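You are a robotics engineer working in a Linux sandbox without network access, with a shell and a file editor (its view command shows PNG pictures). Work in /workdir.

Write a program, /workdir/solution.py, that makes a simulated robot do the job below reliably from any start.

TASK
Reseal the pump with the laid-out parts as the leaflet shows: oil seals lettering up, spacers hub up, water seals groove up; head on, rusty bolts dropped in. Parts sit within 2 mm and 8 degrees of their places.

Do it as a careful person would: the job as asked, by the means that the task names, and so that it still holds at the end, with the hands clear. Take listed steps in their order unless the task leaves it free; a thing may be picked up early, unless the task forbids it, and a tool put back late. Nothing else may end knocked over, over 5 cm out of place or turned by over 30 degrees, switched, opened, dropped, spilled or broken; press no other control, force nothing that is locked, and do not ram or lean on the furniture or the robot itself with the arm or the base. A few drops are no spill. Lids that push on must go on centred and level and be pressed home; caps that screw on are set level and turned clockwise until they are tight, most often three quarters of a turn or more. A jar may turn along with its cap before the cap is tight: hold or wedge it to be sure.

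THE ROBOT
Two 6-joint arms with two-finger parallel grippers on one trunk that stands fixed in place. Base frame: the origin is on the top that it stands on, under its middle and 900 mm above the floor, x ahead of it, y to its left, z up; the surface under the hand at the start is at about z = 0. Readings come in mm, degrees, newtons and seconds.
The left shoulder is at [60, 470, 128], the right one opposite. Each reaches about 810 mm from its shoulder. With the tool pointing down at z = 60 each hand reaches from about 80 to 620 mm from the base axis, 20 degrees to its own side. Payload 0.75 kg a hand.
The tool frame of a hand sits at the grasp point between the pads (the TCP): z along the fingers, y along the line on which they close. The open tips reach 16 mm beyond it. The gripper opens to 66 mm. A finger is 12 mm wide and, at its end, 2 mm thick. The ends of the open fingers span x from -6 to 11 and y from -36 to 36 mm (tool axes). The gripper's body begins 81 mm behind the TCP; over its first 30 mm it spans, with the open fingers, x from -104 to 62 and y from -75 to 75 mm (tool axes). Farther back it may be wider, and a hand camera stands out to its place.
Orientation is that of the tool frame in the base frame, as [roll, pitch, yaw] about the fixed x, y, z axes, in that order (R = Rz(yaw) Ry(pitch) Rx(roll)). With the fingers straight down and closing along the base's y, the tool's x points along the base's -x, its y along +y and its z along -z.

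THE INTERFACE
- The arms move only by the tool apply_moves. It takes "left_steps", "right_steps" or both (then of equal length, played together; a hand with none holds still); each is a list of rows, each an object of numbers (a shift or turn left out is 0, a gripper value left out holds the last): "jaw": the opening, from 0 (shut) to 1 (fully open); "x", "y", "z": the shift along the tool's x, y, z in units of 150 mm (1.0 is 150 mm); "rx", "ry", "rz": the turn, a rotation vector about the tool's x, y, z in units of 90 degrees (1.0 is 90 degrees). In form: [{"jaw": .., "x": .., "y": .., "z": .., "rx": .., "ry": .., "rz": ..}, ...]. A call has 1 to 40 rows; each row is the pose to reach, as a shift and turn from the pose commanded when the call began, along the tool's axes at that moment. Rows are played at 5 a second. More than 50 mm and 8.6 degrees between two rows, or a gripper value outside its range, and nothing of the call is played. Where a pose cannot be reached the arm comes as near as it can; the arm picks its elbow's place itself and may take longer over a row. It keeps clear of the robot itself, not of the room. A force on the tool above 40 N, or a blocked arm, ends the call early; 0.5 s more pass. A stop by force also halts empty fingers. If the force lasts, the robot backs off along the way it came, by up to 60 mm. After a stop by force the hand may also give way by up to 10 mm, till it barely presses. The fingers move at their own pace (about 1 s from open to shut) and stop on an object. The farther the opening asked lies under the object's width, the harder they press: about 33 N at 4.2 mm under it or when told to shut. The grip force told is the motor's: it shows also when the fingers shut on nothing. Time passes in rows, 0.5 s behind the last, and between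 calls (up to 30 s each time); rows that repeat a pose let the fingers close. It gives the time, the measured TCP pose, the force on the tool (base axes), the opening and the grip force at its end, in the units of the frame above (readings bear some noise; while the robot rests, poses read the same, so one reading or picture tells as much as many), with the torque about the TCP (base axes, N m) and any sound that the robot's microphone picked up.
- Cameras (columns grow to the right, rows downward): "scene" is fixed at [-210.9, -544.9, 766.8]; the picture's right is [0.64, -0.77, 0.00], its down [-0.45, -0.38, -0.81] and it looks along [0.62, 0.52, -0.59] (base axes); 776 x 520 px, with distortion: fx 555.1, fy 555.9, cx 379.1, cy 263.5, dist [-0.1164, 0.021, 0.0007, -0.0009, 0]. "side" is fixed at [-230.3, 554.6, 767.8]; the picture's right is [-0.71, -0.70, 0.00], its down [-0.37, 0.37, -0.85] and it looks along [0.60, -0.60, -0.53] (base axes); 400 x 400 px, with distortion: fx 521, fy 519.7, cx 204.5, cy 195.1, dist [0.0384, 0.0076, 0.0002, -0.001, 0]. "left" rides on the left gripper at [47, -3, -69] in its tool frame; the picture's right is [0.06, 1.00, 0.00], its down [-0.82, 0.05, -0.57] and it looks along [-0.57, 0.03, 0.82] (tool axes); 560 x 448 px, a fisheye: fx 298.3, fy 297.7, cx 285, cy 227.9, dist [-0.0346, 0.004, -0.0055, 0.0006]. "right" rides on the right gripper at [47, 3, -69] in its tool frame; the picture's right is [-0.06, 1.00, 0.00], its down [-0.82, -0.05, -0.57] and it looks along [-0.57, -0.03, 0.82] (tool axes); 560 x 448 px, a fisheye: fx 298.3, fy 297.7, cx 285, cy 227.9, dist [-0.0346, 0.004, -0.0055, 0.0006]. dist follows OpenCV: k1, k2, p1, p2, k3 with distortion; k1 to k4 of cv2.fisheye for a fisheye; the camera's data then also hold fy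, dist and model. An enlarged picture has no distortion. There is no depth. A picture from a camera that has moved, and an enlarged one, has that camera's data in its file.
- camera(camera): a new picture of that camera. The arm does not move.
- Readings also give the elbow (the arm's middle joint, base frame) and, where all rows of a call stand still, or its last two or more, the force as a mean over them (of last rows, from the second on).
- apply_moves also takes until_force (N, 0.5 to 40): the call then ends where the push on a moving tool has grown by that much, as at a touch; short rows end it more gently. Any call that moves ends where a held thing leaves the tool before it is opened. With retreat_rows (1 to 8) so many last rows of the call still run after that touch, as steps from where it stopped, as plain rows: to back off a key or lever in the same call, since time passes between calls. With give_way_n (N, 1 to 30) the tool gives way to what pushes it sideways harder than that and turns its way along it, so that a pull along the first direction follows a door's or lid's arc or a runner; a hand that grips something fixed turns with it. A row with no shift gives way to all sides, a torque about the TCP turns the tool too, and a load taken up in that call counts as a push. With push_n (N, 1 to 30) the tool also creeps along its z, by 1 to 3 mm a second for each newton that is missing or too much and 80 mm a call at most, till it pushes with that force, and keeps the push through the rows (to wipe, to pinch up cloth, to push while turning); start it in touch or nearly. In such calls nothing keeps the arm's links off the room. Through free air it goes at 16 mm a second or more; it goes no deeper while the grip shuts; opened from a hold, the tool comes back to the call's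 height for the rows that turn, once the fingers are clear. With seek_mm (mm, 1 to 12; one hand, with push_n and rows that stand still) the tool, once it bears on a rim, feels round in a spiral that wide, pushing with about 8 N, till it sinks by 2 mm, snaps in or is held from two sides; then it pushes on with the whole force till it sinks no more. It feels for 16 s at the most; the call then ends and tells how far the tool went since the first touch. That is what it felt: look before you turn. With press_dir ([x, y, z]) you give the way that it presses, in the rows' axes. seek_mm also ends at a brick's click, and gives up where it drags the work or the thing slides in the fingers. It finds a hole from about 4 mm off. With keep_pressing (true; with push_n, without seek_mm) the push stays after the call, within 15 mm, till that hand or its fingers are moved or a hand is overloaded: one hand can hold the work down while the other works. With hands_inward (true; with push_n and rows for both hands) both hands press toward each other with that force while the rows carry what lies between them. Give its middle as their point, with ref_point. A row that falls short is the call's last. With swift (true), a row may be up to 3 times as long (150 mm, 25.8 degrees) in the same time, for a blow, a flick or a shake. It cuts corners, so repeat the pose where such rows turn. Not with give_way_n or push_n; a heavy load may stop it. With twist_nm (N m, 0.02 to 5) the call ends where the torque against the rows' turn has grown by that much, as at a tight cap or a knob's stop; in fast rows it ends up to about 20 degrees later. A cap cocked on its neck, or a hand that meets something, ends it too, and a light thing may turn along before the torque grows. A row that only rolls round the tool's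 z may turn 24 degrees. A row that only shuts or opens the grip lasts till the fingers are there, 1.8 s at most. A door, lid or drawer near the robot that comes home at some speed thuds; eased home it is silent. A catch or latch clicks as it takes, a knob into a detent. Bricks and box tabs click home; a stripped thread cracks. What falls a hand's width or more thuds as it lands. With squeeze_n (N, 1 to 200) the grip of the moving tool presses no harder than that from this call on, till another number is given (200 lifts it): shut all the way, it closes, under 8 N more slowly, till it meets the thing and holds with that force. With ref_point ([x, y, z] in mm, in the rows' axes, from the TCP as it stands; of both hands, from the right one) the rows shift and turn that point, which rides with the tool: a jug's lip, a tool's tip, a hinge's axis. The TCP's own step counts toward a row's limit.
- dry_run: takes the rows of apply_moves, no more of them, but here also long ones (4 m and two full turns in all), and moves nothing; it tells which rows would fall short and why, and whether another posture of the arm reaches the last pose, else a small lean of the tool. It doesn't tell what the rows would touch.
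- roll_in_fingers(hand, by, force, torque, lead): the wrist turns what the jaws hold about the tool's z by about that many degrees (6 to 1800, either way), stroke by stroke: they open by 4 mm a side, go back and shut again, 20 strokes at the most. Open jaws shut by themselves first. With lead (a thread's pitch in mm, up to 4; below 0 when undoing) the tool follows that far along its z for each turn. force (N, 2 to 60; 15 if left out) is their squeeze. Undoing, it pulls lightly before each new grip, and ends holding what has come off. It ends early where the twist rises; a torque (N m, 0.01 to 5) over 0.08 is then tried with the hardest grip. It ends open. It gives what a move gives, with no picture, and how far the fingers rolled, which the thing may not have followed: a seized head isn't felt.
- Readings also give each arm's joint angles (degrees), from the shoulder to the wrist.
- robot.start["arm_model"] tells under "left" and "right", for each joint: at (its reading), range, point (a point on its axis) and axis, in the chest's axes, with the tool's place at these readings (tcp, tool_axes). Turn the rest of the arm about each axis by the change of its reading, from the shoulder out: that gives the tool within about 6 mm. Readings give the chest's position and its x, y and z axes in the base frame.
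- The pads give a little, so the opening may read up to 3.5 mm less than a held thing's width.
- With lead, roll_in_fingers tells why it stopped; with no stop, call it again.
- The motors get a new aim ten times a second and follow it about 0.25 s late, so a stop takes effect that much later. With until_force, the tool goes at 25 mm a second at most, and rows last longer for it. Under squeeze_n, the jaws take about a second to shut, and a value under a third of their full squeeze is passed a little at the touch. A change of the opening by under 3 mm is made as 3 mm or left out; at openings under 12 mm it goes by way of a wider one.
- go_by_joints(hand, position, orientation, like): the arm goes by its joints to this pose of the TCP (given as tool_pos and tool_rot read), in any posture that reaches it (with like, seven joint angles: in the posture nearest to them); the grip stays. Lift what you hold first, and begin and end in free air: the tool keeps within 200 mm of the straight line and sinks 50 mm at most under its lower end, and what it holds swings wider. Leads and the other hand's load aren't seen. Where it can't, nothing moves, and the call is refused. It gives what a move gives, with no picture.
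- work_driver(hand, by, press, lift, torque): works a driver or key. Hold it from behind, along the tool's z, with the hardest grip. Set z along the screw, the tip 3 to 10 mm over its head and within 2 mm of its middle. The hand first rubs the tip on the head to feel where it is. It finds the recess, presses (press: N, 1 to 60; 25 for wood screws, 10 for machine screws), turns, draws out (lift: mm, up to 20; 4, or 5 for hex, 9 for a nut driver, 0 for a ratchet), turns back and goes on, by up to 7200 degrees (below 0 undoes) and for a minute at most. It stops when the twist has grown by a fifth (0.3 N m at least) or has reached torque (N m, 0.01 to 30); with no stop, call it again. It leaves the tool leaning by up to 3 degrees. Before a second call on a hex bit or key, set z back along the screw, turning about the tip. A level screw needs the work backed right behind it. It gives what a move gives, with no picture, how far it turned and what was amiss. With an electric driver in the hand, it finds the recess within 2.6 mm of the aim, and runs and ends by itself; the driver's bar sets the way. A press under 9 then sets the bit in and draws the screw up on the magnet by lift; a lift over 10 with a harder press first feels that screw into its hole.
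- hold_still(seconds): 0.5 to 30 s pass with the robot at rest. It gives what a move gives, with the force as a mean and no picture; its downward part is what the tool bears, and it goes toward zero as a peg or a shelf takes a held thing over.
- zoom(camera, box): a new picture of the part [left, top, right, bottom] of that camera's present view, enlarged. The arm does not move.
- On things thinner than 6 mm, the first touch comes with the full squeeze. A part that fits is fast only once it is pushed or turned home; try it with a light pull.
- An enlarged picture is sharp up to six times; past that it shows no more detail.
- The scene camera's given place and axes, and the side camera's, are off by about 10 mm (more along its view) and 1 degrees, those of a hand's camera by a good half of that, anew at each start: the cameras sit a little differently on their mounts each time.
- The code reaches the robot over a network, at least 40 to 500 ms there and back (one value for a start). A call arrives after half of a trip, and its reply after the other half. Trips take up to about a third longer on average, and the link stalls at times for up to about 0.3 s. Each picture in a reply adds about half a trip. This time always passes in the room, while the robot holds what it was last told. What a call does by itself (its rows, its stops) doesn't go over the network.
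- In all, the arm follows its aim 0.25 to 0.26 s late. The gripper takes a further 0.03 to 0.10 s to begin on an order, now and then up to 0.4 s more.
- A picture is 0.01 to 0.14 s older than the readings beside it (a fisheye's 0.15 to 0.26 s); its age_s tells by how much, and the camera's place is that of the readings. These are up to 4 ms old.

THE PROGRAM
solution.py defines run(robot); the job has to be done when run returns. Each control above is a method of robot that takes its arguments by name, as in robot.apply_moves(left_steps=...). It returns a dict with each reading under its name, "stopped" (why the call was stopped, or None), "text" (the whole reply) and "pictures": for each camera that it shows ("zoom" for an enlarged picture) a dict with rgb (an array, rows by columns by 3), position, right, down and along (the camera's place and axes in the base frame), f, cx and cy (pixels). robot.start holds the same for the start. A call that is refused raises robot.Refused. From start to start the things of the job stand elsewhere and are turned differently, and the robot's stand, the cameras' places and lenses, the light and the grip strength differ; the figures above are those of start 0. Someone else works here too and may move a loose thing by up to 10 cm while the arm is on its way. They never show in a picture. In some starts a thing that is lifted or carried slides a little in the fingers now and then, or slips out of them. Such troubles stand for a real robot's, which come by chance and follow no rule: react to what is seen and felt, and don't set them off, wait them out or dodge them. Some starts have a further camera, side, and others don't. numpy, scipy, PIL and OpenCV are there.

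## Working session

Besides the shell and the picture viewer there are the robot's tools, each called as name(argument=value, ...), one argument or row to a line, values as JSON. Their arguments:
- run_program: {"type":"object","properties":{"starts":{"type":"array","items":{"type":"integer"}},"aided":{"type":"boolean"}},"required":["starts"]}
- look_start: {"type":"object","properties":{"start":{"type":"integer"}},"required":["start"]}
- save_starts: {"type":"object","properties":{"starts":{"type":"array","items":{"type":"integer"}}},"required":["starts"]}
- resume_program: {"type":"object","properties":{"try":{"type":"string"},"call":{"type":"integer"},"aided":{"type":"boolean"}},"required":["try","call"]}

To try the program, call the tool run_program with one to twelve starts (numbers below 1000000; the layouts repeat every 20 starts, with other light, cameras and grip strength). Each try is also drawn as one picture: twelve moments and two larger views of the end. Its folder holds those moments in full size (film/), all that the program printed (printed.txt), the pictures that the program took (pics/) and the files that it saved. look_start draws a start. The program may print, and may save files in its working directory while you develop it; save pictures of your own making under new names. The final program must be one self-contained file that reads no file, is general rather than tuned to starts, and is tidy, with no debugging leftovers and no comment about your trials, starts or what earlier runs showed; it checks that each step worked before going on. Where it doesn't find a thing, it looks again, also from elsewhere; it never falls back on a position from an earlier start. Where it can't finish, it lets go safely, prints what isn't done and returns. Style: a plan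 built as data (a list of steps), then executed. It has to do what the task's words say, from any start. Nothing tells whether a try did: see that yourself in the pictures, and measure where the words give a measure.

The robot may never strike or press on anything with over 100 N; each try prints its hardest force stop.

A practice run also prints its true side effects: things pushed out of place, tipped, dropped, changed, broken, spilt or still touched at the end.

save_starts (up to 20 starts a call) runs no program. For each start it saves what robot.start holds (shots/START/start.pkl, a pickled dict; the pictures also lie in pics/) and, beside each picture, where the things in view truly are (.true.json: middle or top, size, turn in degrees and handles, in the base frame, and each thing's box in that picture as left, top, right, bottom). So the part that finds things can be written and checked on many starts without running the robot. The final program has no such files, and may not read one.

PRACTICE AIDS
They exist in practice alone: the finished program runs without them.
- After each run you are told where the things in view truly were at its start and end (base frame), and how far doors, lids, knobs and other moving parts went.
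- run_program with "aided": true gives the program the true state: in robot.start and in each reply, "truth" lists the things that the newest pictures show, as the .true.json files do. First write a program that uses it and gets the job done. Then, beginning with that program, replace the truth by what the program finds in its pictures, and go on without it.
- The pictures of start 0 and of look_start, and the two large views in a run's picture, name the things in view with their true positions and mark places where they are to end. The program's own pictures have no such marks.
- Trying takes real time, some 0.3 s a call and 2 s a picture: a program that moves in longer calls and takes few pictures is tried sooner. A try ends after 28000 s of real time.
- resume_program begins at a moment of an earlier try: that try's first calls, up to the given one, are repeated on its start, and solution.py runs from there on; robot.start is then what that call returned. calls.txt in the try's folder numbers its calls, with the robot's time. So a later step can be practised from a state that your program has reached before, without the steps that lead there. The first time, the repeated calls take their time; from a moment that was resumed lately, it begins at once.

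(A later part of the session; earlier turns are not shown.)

```bash
cd /workdir; cat dev/src/e_see.py dev/src/f_bench.py
```

```text
# ---------------------------------------------------------------- seeing the parts from close by

LEVEL = np.eye(3)
FIXED = 0.01


def shape_of(kind):
    return "spacer" if kind.endswith("spacer") else kind


def lying_bolt(middle, way):
    """The pose of a bolt on the bench whose head lies toward a heading from its middle."""
    rot = rot_z(way) @ rot_y(87)
    return Pose(middle + 17 * rot[:, 2], rot)


def resting(kind, spot, way):
    """The pose of a ring or bolt that lies at a spot of the bench top."""
    return lying_bolt(spot + 4.1 * UP, way) if kind == "bolt" else Pose(spot, rot_z(way))


def middle_of(kind, pose):
    return pose({"bolt": -17, "head": 24}.get(kind, 3) * UP)


def see_ring(picture, shape, rough, reach):
    """A ring that lies on the bench."""
    yellow = float(shape == "spacer")
    start, _ = best_match(picture, partial(ring_outline, shape), [rough], reach, 3, yellow=yellow)
    fits = [Fit([picture], partial(ring_outline, shape, feet=False), start, (2, 2, 2, tilt, tilt, FIXED),
                reaches=reaches, yellow=yellow) for tilt, reaches in ((1, (14, 8, 5, 3)), (8, (18, 14, 10, 8, 5, 3)))]
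    return fits[int(fits[1].share > fits[0].share + 0.06)]


def face_shades(picture, pose, radii, z):
    """Logarithms of the brightness on circles round a ring's axis: radius by angle."""
    points = pose(np.multiply.outer(radii, spokes(216)) + z * UP)
    return np.log(picture.sample(cv2.GaussianBlur(picture.gray(), (0, 0), 1.1), picture.project(points)) + 3)


def groove_depth(picture, pose):
    """How much darker the middle of a seal's face is than its inner lip."""
    lip, middle = (face_shades(picture, pose, radii, 4.9).mean(0) for radii in ((6.6, 6.9), (8.2, 8.5, 8.8)))
    return float(np.median(lip - middle))


def lettering(picture, pose):
    """How strongly the eight lettered panels of an oil seal show on a ring's face."""
    shade = face_shades(picture, pose, np.linspace(7.7, 8.9, 5), 4.5).mean(0)
    ripple = np.clip(shade - ndimage.median_filter(shade, 31, mode="wrap"), -0.5, 0.5)
    return float(abs(np.fft.rfft(ripple)[8])) * 2 / len(ripple)


def see_seal(picture, rough, reach):
    """The fit and the kind of a dark ring on the bench; a plain washer has no kind."""
    water = see_ring(picture, "water seal", rough, reach)
    if water.share_of(3) > 0.7 and groove_depth(picture, water.pose) > 0.3:
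        return water, "water seal"
    oil = see_ring(picture, "oil seal", rough, reach)
    return oil, "oil seal" if lettering(picture, oil.pose) > 0.1 else None


def brassiness(pictures, place):
    """How yellow a spacer is beside the bench top, over the views that are free of glare."""
    radii, values = np.arange(7, 23, 0.7), []
    for picture in pictures:
        uv = picture.project(place + 3 * UP + np.multiply.outer(radii, spokes(48)))
        if (25 < angle_between(picture.camera.p - place, UP) < 70 and picture.shows(uv).all()
                and picture.sample(picture.arm.open_view, uv).all()):
            rgb = picture.sample(picture.rgb.astype(np.float32), uv)
            yellow = np.log((rgb[..., 1] + 4) / (rgb[..., 2] + 4))
            yellow = (yellow - np.median(yellow[radii > 17]))[radii < 13.5]
            brass = (yellow > 0.2) & (rgb[radii < 13.5].max(2) < 250)
            if brass.mean() > 0.4:
                values.append(np.median(yellow[brass]))
    return float(np.mean(values)) if values else math.nan


def see_bolt(picture, rough, reach):
    way, middle = heading(rough.rot[:, 2]), middle_of("bolt", rough)
    roughs = [lying_bolt(middle, way + back + d) for back in (0, 180) for d in range(-9, 10, 3)]
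    start, _ = best_match(picture, bolt_outline, roughs, reach, 4)
    return Fit([picture], bolt_outline, start, (2, 2, 1.2, 1.5, 1.5, 5))


def see_head(picture, rough, reach, turns=range(-6, 7, 2)):
    """The standing head, and how clearly its fifth boss tells which way round it is."""
    start, _ = best_match(picture, head_outline, [Pose(rough.p, rot_z(d) @ rough.rot) for d in turns], reach, 2, yellow=1)
    fits = [Fit([picture], head_outline, Pose(start.p, rot_z(back) @ start.rot), (3, 3, 2, 0.3, 0.3, 3),
                reaches=(8, 6, 4, 3), yellow=1, least=0.04) for back in (0, 180)]
    return max(fits, key=lambda fit: fit.evidence(4)), abs(fits[0].evidence(4) - fits[1].evidence(4))


def see_held_head(picture, hold):
    """The head between the fingers: it can swivel about the line on which they close."""
    rough = picture.tool @ hold
    return Fit([picture], head_outline, rough, (1, 1.5, 1, 2, 1, 1.5), rough.rot, (14, 10, 8, 6, 4, 3), 1, 0.04)


def see_pump(pictures, rough, reach):
    roughs = [Pose(rough.p, rot_z(d) @ rough.rot) for d in range(-4, 5, 2)]
    start, _ = best_match(pictures[-1], pump_outline, roughs, reach, 2)
    return Fit(pictures, pump_outline, start, (3, 3, 3, 0.2, 0.2, 2), reaches=(10, 8, 6, 4, 3), least=0.03)


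def see_held_ring(picture, shape, hold, plunger=None):
    """A ring between the fingers: it can slide along them and swivel about the line on which they close."""
    tool, yellow = picture.tool, float(shape == "spacer")
    squash = max(0.0, 1 - (picture.jaw + 0.3) / 21) if shape == "water seal" else 0.0

    def outline(pose, picture):
        whole = ring_outline(shape, pose, picture, plunger=plunger)
        whole.points = whole.points - squash * np.outer((whole.points - pose.p) @ tool.rot[:, 1], tool.rot[:, 1])
        return whole

    roughs = [tool @ Pose(hold.p + z * UP, rot_y(tilt) @ hold.rot) for z in (-2, 0, 2) for tilt in (-12, 0, 12)]
    slid = tool.inv() @ best_match(picture, outline, roughs, 2.5, 3, yellow=yellow)[0]
    slid.p[1] = hold.p[1]
    fits = [Fit([picture], outline, tool @ start, (1.5, 0.5, 1.2, 1.5, 6, FIXED), tool.rot, reaches, yellow)
            for start, reaches in ((hold, (24, 18, 14, 10, 8, 5, 3)), (slid, (12, 10, 8, 5, 3)))]
    return fits[int(fits[1].share > fits[0].share + 0.03)]


def see_held_bolt(picture, hold):
    """A bolt whose head is between the fingers; as it can swivel there, its two ends are sought apart."""
    def outline(pose, picture, groups=(0, 1, 2, 3)):
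        whole = Outline.join([bolt_outline(pose, picture), Outline.join([circle(3 * UP, 4.6, 32, group=1)], pose)])
        whole.contrast = whole.contrast * (whole.group != 1)
        whole.visible = whole.visible & np.isin(whole.group, groups)
        return whole

    def sight(groups, z, reach):
        point = rough(z * UP)
        scale = picture.focal[0] / norm(point - eye)
        scores, shifts = shift_scores(picture, outline(rough, picture, groups), reach * scale, 3)
        scores = scores - 0.12 * np.hypot(*np.meshgrid(shifts, shifts)) / (reach * scale)
        row, column = np.unravel_index(scores.argmax(), scores.shape)
        return picture.camera.rot @ picture.rays(picture.project(point) + [shifts[column], shifts[row]])

    rough, eye = picture.tool @ hold, picture.camera.p
    head, ray = sight([1], 0, 4) * norm(rough.p - eye), sight([2, 3], -BOLT_LENGTH, 7)
    tip = ray * (ray @ head + math.sqrt(max(BOLT_LENGTH ** 2 - norm(np.cross(ray, head)) ** 2, 0)))
    start = Pose(eye + head, swing(rough.rot[:, 2], head - tip) @ rough.rot)
    return Fit([picture], outline, start, (0.8, 0.6, 0.8, 2, 2, 2), picture.tool.rot, (7, 5, 3))


def see_boss(picture, rough, reach):
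    """The top of one of the head's bosses, with its hole."""
    start, _ = best_match(picture, boss_outline, [Pose(rough, LEVEL)], reach, 2, yellow=1)
    return Fit([picture], boss_outline, start, (1, 1, 0.7, FIXED, FIXED, FIXED), reaches=(8, 6, 4, 3), yellow=1, least=0.04)


def steel_share(picture, point, offsets):
    """How many spots near a point (mm toward the camera, sideways and up) show steel, not brass or its glare."""
    spots = point + np.array(list(product(*offsets))) @ rot_z(heading(picture.camera.p - point)).T
    light, yellow = picture.sample(edge_channels(picture), picture.project(spots)[None])[0].T
    return float(np.mean((yellow < 0.14) & (light < 150)))


def shank_in_boss(picture, boss):
    """Whether a bolt's shank covers the far side of a boss's top and leaves its near side free."""
    far, near = (steel_share(picture, boss, (depths, (-1.2, 0, 1.2), [0])) for depths in ((-5.5, -4.5), (4.8, 5.6)))
    note("shank", far, near)
    return far > 0.6 and near < 0.4


def see_standing_bolt(picture, boss):
    """How high the head of a bolt stands above a boss, 0 if it rests there; None if there is no bolt."""
    def outline(pose, picture):
        whole = bolt_outline(pose, picture)
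        whole.visible &= whole.group == 1
        return whole

    start, _ = best_match(picture, outline, [Pose(boss + z * UP, LEVEL) for z in range(3, 26, 2)], 2.5, 2, yellow=1)
    fit = Fit([picture], outline, start, (1, 1, 2, 1, 1, FIXED), reaches=(8, 6, 4, 3), yellow=1)
    head, eye = fit.pose.p, picture.camera.p
    steepness = (eye[2] - head[2]) / radial(eye - head)
    height = eye[2] - steepness * radial(eye - boss) - boss[2] - 3
    face = steel_share(picture, head, ((-3.5, 0, 3.5), (-2.5, 2.5), [3]))
    neck = steel_share(picture, head, ([3], (-1, 0, 1), -3 - 2 * steepness - vec(0.8, 1.6, 2.4)))
    note("standing", head - boss, height, fit.share, "face", face, "neck", neck, "slant", angle_between(eye - head, UP))
    if face < 0.6:
        return None
    return max(height, 5.0) if neck > 0.5 or height > 5 else 0.0


def see_plunger(picture, top, floor, slides):
    """The top of a plunger that may have slid by any of these heights; rings hide it up to a floor."""
    def outline(pose, picture):
        return plunger_outline(pose, picture, min(10.0, pose.p[2] - floor))

    start, _ = best_match(picture, outline, [Pose(top + z * UP, LEVEL) for z in slides], 1.0, 2)
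    return Fit([picture], outline, start, (0.7, 0.7, 0.2 * np.ptp(slides) + 0.1, FIXED, FIXED, FIXED),
               reaches=(8, 6, 4, 3), least=0.03)


def see_threaded_ring(picture, shape, top, seat):
    """A ring on a plunger: level at any height down to its seat, or hanging askew from the plunger's top."""
    outline, yellow = partial(ring_outline, shape, plunger=top), float(shape == "spacer")
    level = [Pose(np.r_[top[:2], z], LEVEL) for z in np.arange(seat - 1, top[2] + 1, 0.7)]
    askew = [Pose(top + 0.7 * low - (1 + 0.07 * tilt) * UP, turn(np.cross(UP, low) * tilt))
             for tilt in (7, 14, 21, 28, 35) for low in spokes(16)]
    starts = [best_match(picture, outline, roughs, reach, 2, yellow=yellow)[0] for roughs, reach in ((level, 0.6), (askew, 2.5))]
    fits = [Fit([picture], outline, start, (0.8, 0.8, 3, 6, 6, FIXED), reaches=(12, 10, 8, 6, 4, 3), yellow=yellow)
            for start in starts]
    return fits[int(fits[1].share > fits[0].share + 0.03)]
# ---------------------------------------------------------------- what stands on the bench

TRUNK_ROOM = 50.0  # round the robot's own trunk
PUMP_HEIGHT = 81.0
PUMP_BOXES = [(-66, 66, -97, 97, 14), (-45, 45, -68, 68, 82), (-8, 8, -38, 38, 103), (-50, 50, 68, 135, 100)]
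HEAD_BOXES = [(-30, 30, -67, 67, 25), (-10, 10, -67, 67, 48), (-11, 11, -42, 42, 58)]


class Part:
    """A loose part: where it lies, or how a hand holds it."""

    def __init__(self, kind, pose):
        self.kind, self.pose, self.fitted = kind, pose, False
        self.hold = self.first_hold = None

    @property
    def middle(self):
        return middle_of(self.kind, self.pose)


def disc(radius):
    return cv2.getStructuringElement(cv2.MORPH_ELLIPSE, (2 * radius + 1, 2 * radius + 1))


def finger_points(jaw):
    """Points on the fingers, in the tool's frame."""
    return np.array([TIP + (x * (6 + 0.15 * back), side * (jaw / 2 + out * min(2 + 0.5 * back, 38)), -back)
                     for back in (0, 4, 9, 16, 25, 36, 50, 65, 80) for x in (-1, -0.5, 0, 0.5, 1)
                     for side in (-1, 1) for out in (0, 1)])


BODY = np.array([(x, y, z) for x in np.linspace(-62, 62, 7) for y in np.linspace(-75, 75, 8) for z in (-81, -125)]
                + [(x, y, z) for x in (-104, -83) for y in (-30, -10, 10, 30) for z in (-81, -125)]
                + [(x, y, z) for x in (30, 50, 70) for y in (-22, 0, 22) for z in (-64, -90)]
                + [(45 * x, 45 * y, z) for x, y, _ in spokes(8) for z in (-160, -200)], float)


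class Bench:
    """A map of heights: the pump, the parts and all else that the survey showed."""

    def __init__(self, chart, pump, parts):
        self.low, self.pump, self.parts = chart.low, pump, parts
        self.clutter = np.zeros(chart.dark.shape, np.float32)
        known = cv2.dilate(np.uint8(self.heights() > 0), disc(3))
        brass = cv2.dilate(known, disc(25)) & cv2.dilate(np.uint8(chart.yellow > 0.08), disc(3))
        taken = cv2.morphologyEx(np.uint8(chart.taken()) & ~(known | brass), cv2.MORPH_OPEN, disc(1))
        broad = taken & cv2.dilate(cv2.morphologyEx(taken, cv2.MORPH_OPEN, disc(16)), disc(8))
        rim = np.ones_like(taken)
        rim[1:-35, 1:-1] = chart.views[1:-35, 1:-1] == 0
        self.clutter += np.maximum(7 * taken, 19 * broad)
        self.clutter[(rim & taken) > 0] = 100

    def draw_boxes(self, heights, pose, boxes, foot):
        for x0, x1, y0, y1, top in sorted(boxes, key=lambda box: box[4]):
            corners = pose([(x0, y0, 0), (x1, y0, 0), (x1, y1, 0), (x0, y1, 0)])[:, :2] - self.low
            cv2.fillConvexPoly(heights, np.int32(np.round(corners[:, ::-1])), float(foot + top))

    def heights(self, but=None):
        heights = self.clutter.copy()
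        self.draw_boxes(heights, self.pump, PUMP_BOXES, 0)
        for part in self.parts:
            if part is but or part.hold is not None:
                continue
            if part.kind == "head":
                self.draw_boxes(heights, part.pose, HEAD_BOXES, part.pose.p[2])
                continue
            ends = part.pose(np.outer((0, -34) if part.kind == "bolt" else (0, 0), UP))
            width, top = {"bolt": (9, 5), "spacer": (26, 8)}.get(shape_of(part.kind), (21, 5))
            layer = np.zeros_like(heights)
            cv2.line(layer, *np.int32(np.round(ends[:, 1::-1] - self.low[::-1])).tolist(), float(ends[0, 2] + top), width)
            heights = np.maximum(heights, layer)
        return heights

    def under(self, image, points):
        """A map's values under these points."""
        index = np.clip(np.round(points[..., :2] - self.low).astype(int), 0, np.array(image.shape) - 1)
        return image[index[..., 0], index[..., 1]]

    def room(self, but=None):
        """How far each spot lies from the nearest thing and from the map's edge."""
        return ndimage.distance_transform_edt(np.pad(self.heights(but)[1:-1, 1:-1] == 0, 1))


class Clearance:
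    """Judges poses of a hand against the heights on the bench."""

    def __init__(self, bench, jaw, but=None):
        self.under, self.heights = bench.under, bench.heights(but)
        self.near = cv2.dilate(self.heights, disc(3))
        self.wide = cv2.dilate(self.heights, disc(10))
        self.fingers = finger_points(jaw)

    def clear(self, points, gap):
        return bool((points[:, 2] > self.under(self.wide, points) + gap).all() and radial(points).min() > TRUNK_ROOM)

    def cost(self, pose):
        """Grows as the fingers come near small things; infinite if the hand would strike something."""
        fingers, body = pose(self.fingers), pose(BODY)
        near = self.under(self.near, fingers)
        if not self.clear(body, 5) or ((near > 12) & (near > fingers[:, 2])).any():
            return math.inf
        height = np.maximum(fingers[:, 2], 0.1)
        return 3.0 * (self.under(self.heights, fingers) > height).sum() + 0.7 * (near > height).sum()

    def passes(self, poses, load):
        """Whether the hand, and these points of its load, can swing through these poses."""
        return self.clear(np.concatenate([pose(np.r_[self.fingers, BODY, load]) for pose in poses]), 12)

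    def shows(self, camera, point):
        """Whether nothing stands between a camera and the neighbourhood of a point."""
        sight = point + np.linspace(0.1, 0.9, 25)[:, None] * (camera - point)
        return bool((self.under(self.wide, sight) < np.maximum(sight[:, 2], 15)).all())
```

```bash
cd /workdir; cat dev/src/g_stock.py dev/src/h_handle.py
```

```text
# ---------------------------------------------------------------- taking stock

NO_LOAD = np.zeros((0, 3))
SPACERS = ("scuffed spacer", "clean spacer", "clean spacer")


def cheapest(options, surcharge=lambda option: 0.0):
    """Of tuples that begin with a cost, the cheapest with its surcharge added; None if all are infinite."""
    best = (math.inf,)
    for option in sorted(options, key=lambda option: option[0]):
        if option[0] >= best[0]:
            break
        cost = option[0] + surcharge(option)
        if cost < best[0]:
            best = (cost,) + option[1:]
    return best if best[0] < math.inf else None


class Workcell:
    """The two arms and what they know of the bench."""

    def __init__(self, robot):
        self.left, self.right = self.arms = [Arm(robot, hand) for hand in HANDS]
        self.parts, self.bench, self.pump, self.active = [], None, None, None
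        self.level, self.surveys = 0.0, 0
        self.spacer_tops, self.bosses, self.bolt_views = {}, {}, {}

    # -- moving about

    def use(self, arm):
        """Get the other arm out of the way."""
        if self.active not in (None, arm):
            park(self.active)
        self.active = arm

    def go(self, arm, goal, jaw=None, load=NO_LOAD, pace=35.0):
        """Travel to a true pose, as low as the things on the way allow."""
        self.use(arm)
        clearance = Clearance(self.bench, max(arm.jaw, jaw or 0))
        for _ in range(3):
            for height in range(30, 250, 20):
                legs = arm.route(goal, height, pace)
                swing_over = arm.steps(legs[0][0], legs[1][0], 12, False)
                if clearance.passes([arm.true_pose(q) for q in swing_over], load):
                    break
            if not arm.follow(legs, jaw):
                return
        raise Failed("the %s arm was stopped on its way" % arm.hand)

    def view(self, point, distance, arms=None, yaws=range(-180, 180, 15), slant=18.0):
        """Bring a hand camera to look at a point from about this slant; gives the arm."""
        def blocked(option):
            _, arm, pose = option
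            return 0.0 if clearance.passes([pose], NO_LOAD) and clearance.shows(pose(arm.mount.p), point) else math.inf

        clearance, options = Clearance(self.bench, OPEN), []
        for arm, yaw, lean, aim in product(arms or self.arms, yaws, range(-40, 21, 10), (TIP, TIP + 22 * EX)):
            sight = unit(aim - arm.mount.p)
            pose = pose_at(point, arm.mount.p + distance * sight, attitude(yaw, lean))
            q = arm.joints(pose)
            if q is not None:
                cost = arm.strain(q) + 0.6 * abs(angle_between(pose.rot @ sight, -UP) - slant)
                options.append((cost + 0.03 * np.abs(q - arm.q).max() + 8 * (arm is not self.active), arm, pose))
        best = cheapest(options, blocked)
        if best is None:
            if distance > 260:
                raise Failed("no hand can get a view of %s" % np.round(point))
            return self.view(point, distance + 30, arms, yaws, slant)
        self.go(best[1], best[2], OPEN)
        return best[1]

    # -- the survey

    def survey(self):
        """Pictures of the whole bench; the first ones calibrate the arms, later ones come from elsewhere."""
        pictures = []
        if self.bench is None:
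            for arm in self.arms:
                arm.take_command()
            self.active = self.left
        for arm in reversed(self.arms):
            self.use(arm)
            for pose in survey_poses(arm, self.surveys):
                if self.bench is None:
                    arm.travel(pose, 150)
                else:
                    while not Clearance(self.bench, OPEN).passes([pose], NO_LOAD):
                        pose = pose.shifted(20 * UP)
                    if arm.margin(arm.joints(pose)) < 3:
                        continue
                    self.go(arm, pose, OPEN)
                pictures.append(arm.look())
        self.surveys += 1
        if self.bench is None:
            calibrate(self.arms, pictures)
        return pictures

    def take_stock(self):
        """Survey the bench and make out the parts that are new or have moved."""
        pictures = self.survey()
        chart = Map(pictures, self.level + 3)
        measured = self.pump is not None
        if not measured:
            middle, yaw, score = chart.pump()
            if score < 0.4:
                raise Lost("the pump was not found")
        pump = self.pump if measured else Pose(middle + PUMP_HEIGHT * UP, rot_z(yaw))
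        before = [part for part in self.parts if not part.fitted]
        self.parts = [part for part in self.parts if part.fitted]
        for seen in self.candidates(chart, pump):
            same = [part for part in before if part.kind.endswith(seen.kind) and radial(part.middle - seen.middle) < 7]
            self.parts.append(same[0] if same else seen)
        self.name_spacers(pictures)
        self.bench = Bench(chart, pump, self.parts)
        if not measured:
            self.measure_pump()
        self.name_seals()
        self.bench = Bench(chart, self.pump, self.parts)
        note("stock", [(p.kind, p.middle) for p in self.parts])

    def candidates(self, chart, pump):
        """What the map shows of loose parts, clear of the pump and the head."""
        def loose(spot):
            x, y, _ = pump.inv()(spot)
            return (abs(x) > 66 or not -97 < y < 140) and not any((np.abs(head.pose.inv()(spot))[:2] < (32, 68)).all()
                                                                  for head in heads)

        heads, table = [], self.level * UP
        middle, yaw, score = chart.head()
        if score > 0.45 and not self.count("head", fitted=True):
            heads.append(Part("head", Pose(middle + table, rot_z(yaw))))
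        parts = list(heads)
        for kind, found, count in (("seal", chart.seals(), 9), ("spacer", chart.spacers(), 3), ("bolt", chart.bolts(), 5)):
            found = [spot for spot in found if loose(spot[0])]
            for spot in [spot for spot in found if spot[1] > 0.45 * found[0][1]][:count - self.count(kind, fitted=True)]:
                parts.append(Part(kind, resting(kind, spot[0] + table, spot[2] if kind == "bolt" else 0)))
        return parts

    def count(self, kind, fitted=None):
        return sum(part.kind.endswith(kind) and fitted in (None, part.fitted) for part in self.parts)

    def name_spacers(self, pictures):
        """Of the spacers without a name, the dullest is the scuffed one if that is missing."""
        names = list(SPACERS)
        for part in self.parts:
            if part.kind in names:
                names.remove(part.kind)
        nameless = [(brassiness(pictures, part.pose.p), part) for part in self.parts if part.kind == "spacer"]
        note("spacers", [(b, p.pose.p) for b, p in nameless])
        if len(set(names)) == 1 or (len(nameless) == len(names) and not any(math.isnan(b) for b, _ in nameless)):
            for name, (_, part) in zip(names, sorted(nameless, key=lambda pair: pair[0])):
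                part.kind = name

    def name_seals(self):
        """Look at the dark rings from close by, the likeliest first, till six seals are known."""
        while self.count("oil seal") < 3 or self.count("water seal") < 3:
            nameless = [part for part in self.parts if part.kind == "seal"]
            if not nameless:
                break
            part = max(nameless[:max(1, 6 - self.count(" seal"))], key=lambda part: part.pose.p[1])
            fit, kind = see_seal(self.view(part.middle, 125).zoom(part.middle, 22), part.pose, 6)
            note("inspect", kind, part.pose.p, fit.pose.p, angle_between(fit.pose.rot[:, 2], UP), fit.share)
            part.kind, part.pose = kind or "seal", fit.pose
            if kind is None:
                self.parts.remove(part)
        self.parts[:] = [part for part in self.parts if part.kind != "seal"]
        levels = [part.pose.p[2] for part in self.parts if part.kind.endswith("seal") and not part.fitted]
        if len(levels) > 3:
            self.level = float(np.median(levels))

    def measure_pump(self):
        pictures, pump = [], self.bench.pump
        for yaw, slant, reach in ((-90, 17, 24), (-45, 27, 5)):
            self.view(pump.p, 175, [self.left], [heading(pump.rot[:, 0]) + yaw], slant)
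            pictures.append(self.left.zoom(pump(np.r_[HOLES, PLUNGERS]), reach + 5))
            fit = see_pump(pictures, pump, reach)
            pump = fit.pose
            note("pump", pump.p, heading(pump.rot[:, 0]), fit.share, [fit.share_of(k) for k in range(6)])
        if fit.share < 0.45:
            raise Lost("the pump's holes and plungers were not made out")
        self.pump = self.bench.pump = pump
        self.plungers = pump(PLUNGERS)
# ---------------------------------------------------------------- picking up and putting down

# For each shape: the width at which it is held, the fingertips' level on it, and the squeeze.
# A water seal is too soft for a squeeze: the fingers are set a little under its width.
GRIPS = {"oil seal": (20.0, 0.2, 12), "spacer": (18.5, 4.8, 15), "water seal": (21.0, 0.2, None),
         "bolt": (10.0, 0.0, FULL_SQUEEZE)}
FITTING_LEANS = {"ring": range(-10, 6, 5), "bolt": [-35]}
CARRYING_LEANS = range(-45, 11, 5)
HELD, WELL_SEEN = 0.3, 0.5  # shares of a held part's outline


def grasp_pose(part, yaw, lean, roll=0.0):
    """The tool's pose for taking a part, with the lower corner of the fingertips at their level."""
    rot, sine = turn(roll * rot_z(yaw)[:, 0]) @ attitude(yaw, lean), math.sin(math.radians(lean))
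    if part.kind == "bolt":
        return pose_at(part.pose.p + 0.1 * abs(roll) * UP, TIP + (-3 * sine, 0, -5.4 + 3.3 * abs(sine)), rot)
    shift = 4.8 * np.clip(-sine / 0.57, -1, 1)
    level = GRIPS[shape_of(part.kind)][1] + (6 - abs(shift)) * abs(sine)
    return pose_at(part.pose.p + level * UP, TIP + shift * EX, rot)


def load_points(part):
    """The lowest points of a held part, in the tool's frame."""
    return part.hold(np.outer((0, -BOLT_LENGTH), UP) if part.kind == "bolt" else 13 * spokes(4))


def suits_fitting(part):
    """Whether a part points the right way in the fingers."""
    x, y, z = -part.hold.rot[:, 2]
    if part.kind == "bolt":
        return x < 0 and 0.4 < z < 0.85 and abs(y) < 0.25
    return abs(x) < 0.3 and abs(y) < 0.1


class Handler(Workcell):
    """Takes rings and bolts from the bench and moves them on it."""

    def best_grasp(self, part, arms, leans):
        """Cost, arm, yaw, lean and roll of the best way to take a part; None if there is none."""
        clearance = Clearance(self.bench, GRIPS[shape_of(part.kind)][0] + 9, part)
        yaws, rolls = range(-180, 180, 10), [0]
        if part.kind == "bolt":
            yaws = [heading(-part.pose.rot[:, 2])]
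            if leans is CARRYING_LEANS:
                yaws, rolls, leans = yaws + [yaws[0] + 180], range(-18, 19, 6), range(-45, 31, 5)
        options = []
        for arm, yaw, lean, roll in product(arms, yaws, leans, rolls):
            pose = grasp_pose(part, yaw, lean, roll)
            cost = arm.strain(arm.joints(pose)) + 0.12 * abs(lean) + 0.7 * abs(roll)
            options.append((cost, pose, arm, yaw, lean, roll))
        best = cheapest(options, lambda option: clearance.cost(option[1]))
        return best and (best[0],) + best[2:]

    def relocate(self, part, picture):
        """Find a part on the bench anew in a close picture."""
        shape = shape_of(part.kind)
        fit = see_bolt(picture, part.pose, 6) if shape == "bolt" else see_ring(picture, shape, part.pose, 6)
        note("relocate", part.kind, fit.pose.p, fit.pose.p - part.pose.p, angle_between(fit.pose.rot[:, 2], UP), fit.share)
        if fit.share < 0.45:
            raise Lost("the %s is not where it lay" % part.kind)
        part.pose = fit.pose

    def hover(self, part, arm, *angles):
        """Look at a part from just behind the pose in which it is taken."""
        goal = grasp_pose(part, *angles)
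        back = goal.rot @ unit(arm.mount.p - TIP)
        self.go(arm, goal.shifted(min(22 / back[2], 36) * back), GRIPS[shape_of(part.kind)][0] + 16)
        self.relocate(part, arm.zoom(part.middle, 30 if part.kind == "bolt" else 21))

    def pick(self, part, arm, yaw, lean, roll):
        """Take a part from the bench; gives how well it is seen in the fingers."""
        if part.kind == "bolt":
            yaw += wrap(2 * (heading(part.pose.rot[:, 2]) - yaw)) / 2
        goal = grasp_pose(part, yaw, lean, roll)
        arm.follow([(arm.above(goal, 11), 12, True)], GRIPS[shape_of(part.kind)][0] + 9)
        arm.align(TIP, goal(TIP), 1.0)
        arm.lower(TIP, goal(TIP)[2], urges=1)
        note("down", arm.true_pose()(TIP) - goal(TIP), arm.hand, yaw, lean, roll)
        return self.take(part, arm)

    def close_on(self, part, arm):
        width, _, squeeze = GRIPS[shape_of(part.kind)]
        for under in (1.3, 1.8, 2.4):
            arm.grip(0 if squeeze else width - under, squeeze or FULL_SQUEEZE)
            if arm.jaw < width + (3 if squeeze else -0.5):
                return
            arm.grip(width + 9)
            if shape_of(part.kind) == "spacer":  # the fingers were low enough to meet its flange
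                note("flange", arm.true_pose()(TIP) - part.pose.p)
                arm.lower(TIP, arm.true_pose()(TIP)[2] + 2)

    def take(self, part, arm):
        """Close the fingers on a part that is between them and lift it; gives how surely it is held.

        The opening tells that a bolt is held by its head; a ring is looked at.
        """
        self.close_on(part, arm)
        taken_at = arm.true_pose()
        part.hold = taken_at.inv() @ part.pose
        part.hold.p[1] = TIP[1]
        part.first_hold = part.hold
        arm.move(taken_at.shifted(5 * UP), taken_at.shifted(20 * UP), pace=5)
        share = float(self.is_gripped(part, arm))
        if share and part.kind != "bolt":
            share = self.measure_hold(part, arm, arm.zoom(arm.true_pose()(load_points(part)), 9))
        if share < HELD:
            note("not held", part.kind, arm.jaw)
            arm.move(taken_at.shifted(6 * UP), pace=5)
            self.release(part, arm)
        return share

    def is_gripped(self, part, arm):
        return arm.jaw > 0.72 * GRIPS[shape_of(part.kind)][0]

    def check_held(self, part, arm):
        if not self.is_gripped(part, arm):
            part.hold = None
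            raise Lost("the %s has slipped out of the fingers" % part.kind)

    def measure_hold(self, part, arm, picture, plunger=None):
        """Measure how a part sits in the fingers; gives how well it is seen."""
        shape = shape_of(part.kind)
        fit = see_held_bolt(picture, part.hold) if shape == "bolt" else see_held_ring(picture, shape, part.hold, plunger)
        hold, share = picture.tool.inv() @ fit.pose, fit.share * self.is_gripped(part, arm)
        note("hold", part.kind, hold.p, hold.p - part.hold.p, angle_between(hold.rot[:, 2], part.hold.rot[:, 2]), fit.share, "jaw", arm.jaw)
        if share >= HELD:
            part.hold = hold
        return share

    def release(self, part, arm, rise=20.0):
        arm.grip(max(arm.jaw, GRIPS[shape_of(part.kind)][0]) + 7)
        part.hold = None
        arm.rise(rise, 6)

    def free_spot(self, part, arm):
        """The pose on the bench to which an arm can bring the part it holds and where the left hand takes it well."""
        room, clearance = self.bench.room(), Clearance(self.bench, GRIPS[shape_of(part.kind)][0] + 9)
        bolt, here, unhold = part.kind == "bolt", arm.true_pose().p, part.hold.inv()

        def ease(option):
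            laid = option[1]
            way = heading(-laid.pose.rot[:, 2]) if bolt else heading(laid.pose.p - self.left.kin.shoulder)
            pose, again = laid.pose @ unhold, grasp_pose(laid, way, -35 * bolt)
            cost = 0.5 * (arm.strain(arm.joints(pose)) + self.left.strain(self.left.joints(again)))
            return cost if cost == math.inf else cost + clearance.cost(pose) + clearance.cost(again)

        options = []
        for x, y in product(range(130, 500, 12), range(-60, 440, 12)):
            spot = vec(x, y, self.level)
            for way in range(0, 360, 30) if self.bench.under(room, spot) > 20 else ():
                laid = Part(part.kind, resting(part.kind, spot, way))
                gap = self.bench.under(room, laid.pose(np.outer((0, -17, -34) if bolt else (0,), UP))).min()
                if gap > 20:
                    options.append((max(0, 38 - gap) + 0.03 * radial(spot - here), laid))
        best = cheapest(options, ease)
        return (best[1] if best else part).pose

    def put_down(self, part, arm):
        if part.kind == "bolt":  # if it has swivelled, the bench turns it back
            part.hold = part.first_hold
        laid = self.free_spot(part, arm)
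        goal = laid @ part.hold.inv()
        self.go(arm, goal.shifted(12 * UP), load=load_points(part))
        arm.lower(TIP, goal(TIP)[2] - 1.5)
        part.pose = Pose(np.r_[arm.true_pose()(part.hold.p)[:2], laid.p[2]], laid.rot)
        note("put down", part.pose.p, (goal(TIP) - arm.true_pose()(TIP)))
        self.release(part, arm)

    def choose_grasp(self, part, moves):
        """The arm and its angles for fitting a part, or else for moving it to a better spot."""
        direct = self.best_grasp(part, [self.left], FITTING_LEANS["bolt" if part.kind == "bolt" else "ring"])
        if direct and direct[0] < 15 + 4 * (part.kind == "bolt") + 10 * moves:
            return direct[1:]
        carry = self.best_grasp(part, self.arms, CARRYING_LEANS)
        if carry is None:
            raise Failed("no hand can take the %s" % part.kind)
        return (direct if direct and direct[0] < carry[0] + 15 else carry)[1:]

    def fetch(self, part):
        """Get a part into the left hand, held as it has to be for fitting."""
        for moves in range(6):
            grasp, axis = self.choose_grasp(part, moves), part.pose.rot[:, 2]
            self.hover(part, *grasp)
            if axis @ part.pose.rot[:, 2] < 0:  # a bolt lies the other way round
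                grasp = self.choose_grasp(part, moves)
                self.hover(part, *grasp)
            arm, share = grasp[0], self.pick(part, *grasp)
            if share > WELL_SEEN and arm is self.left and suits_fitting(part):
                return
            if share >= HELD:
                self.put_down(part, arm)
        raise Lost("the %s could not be gripped well" % part.kind)
```

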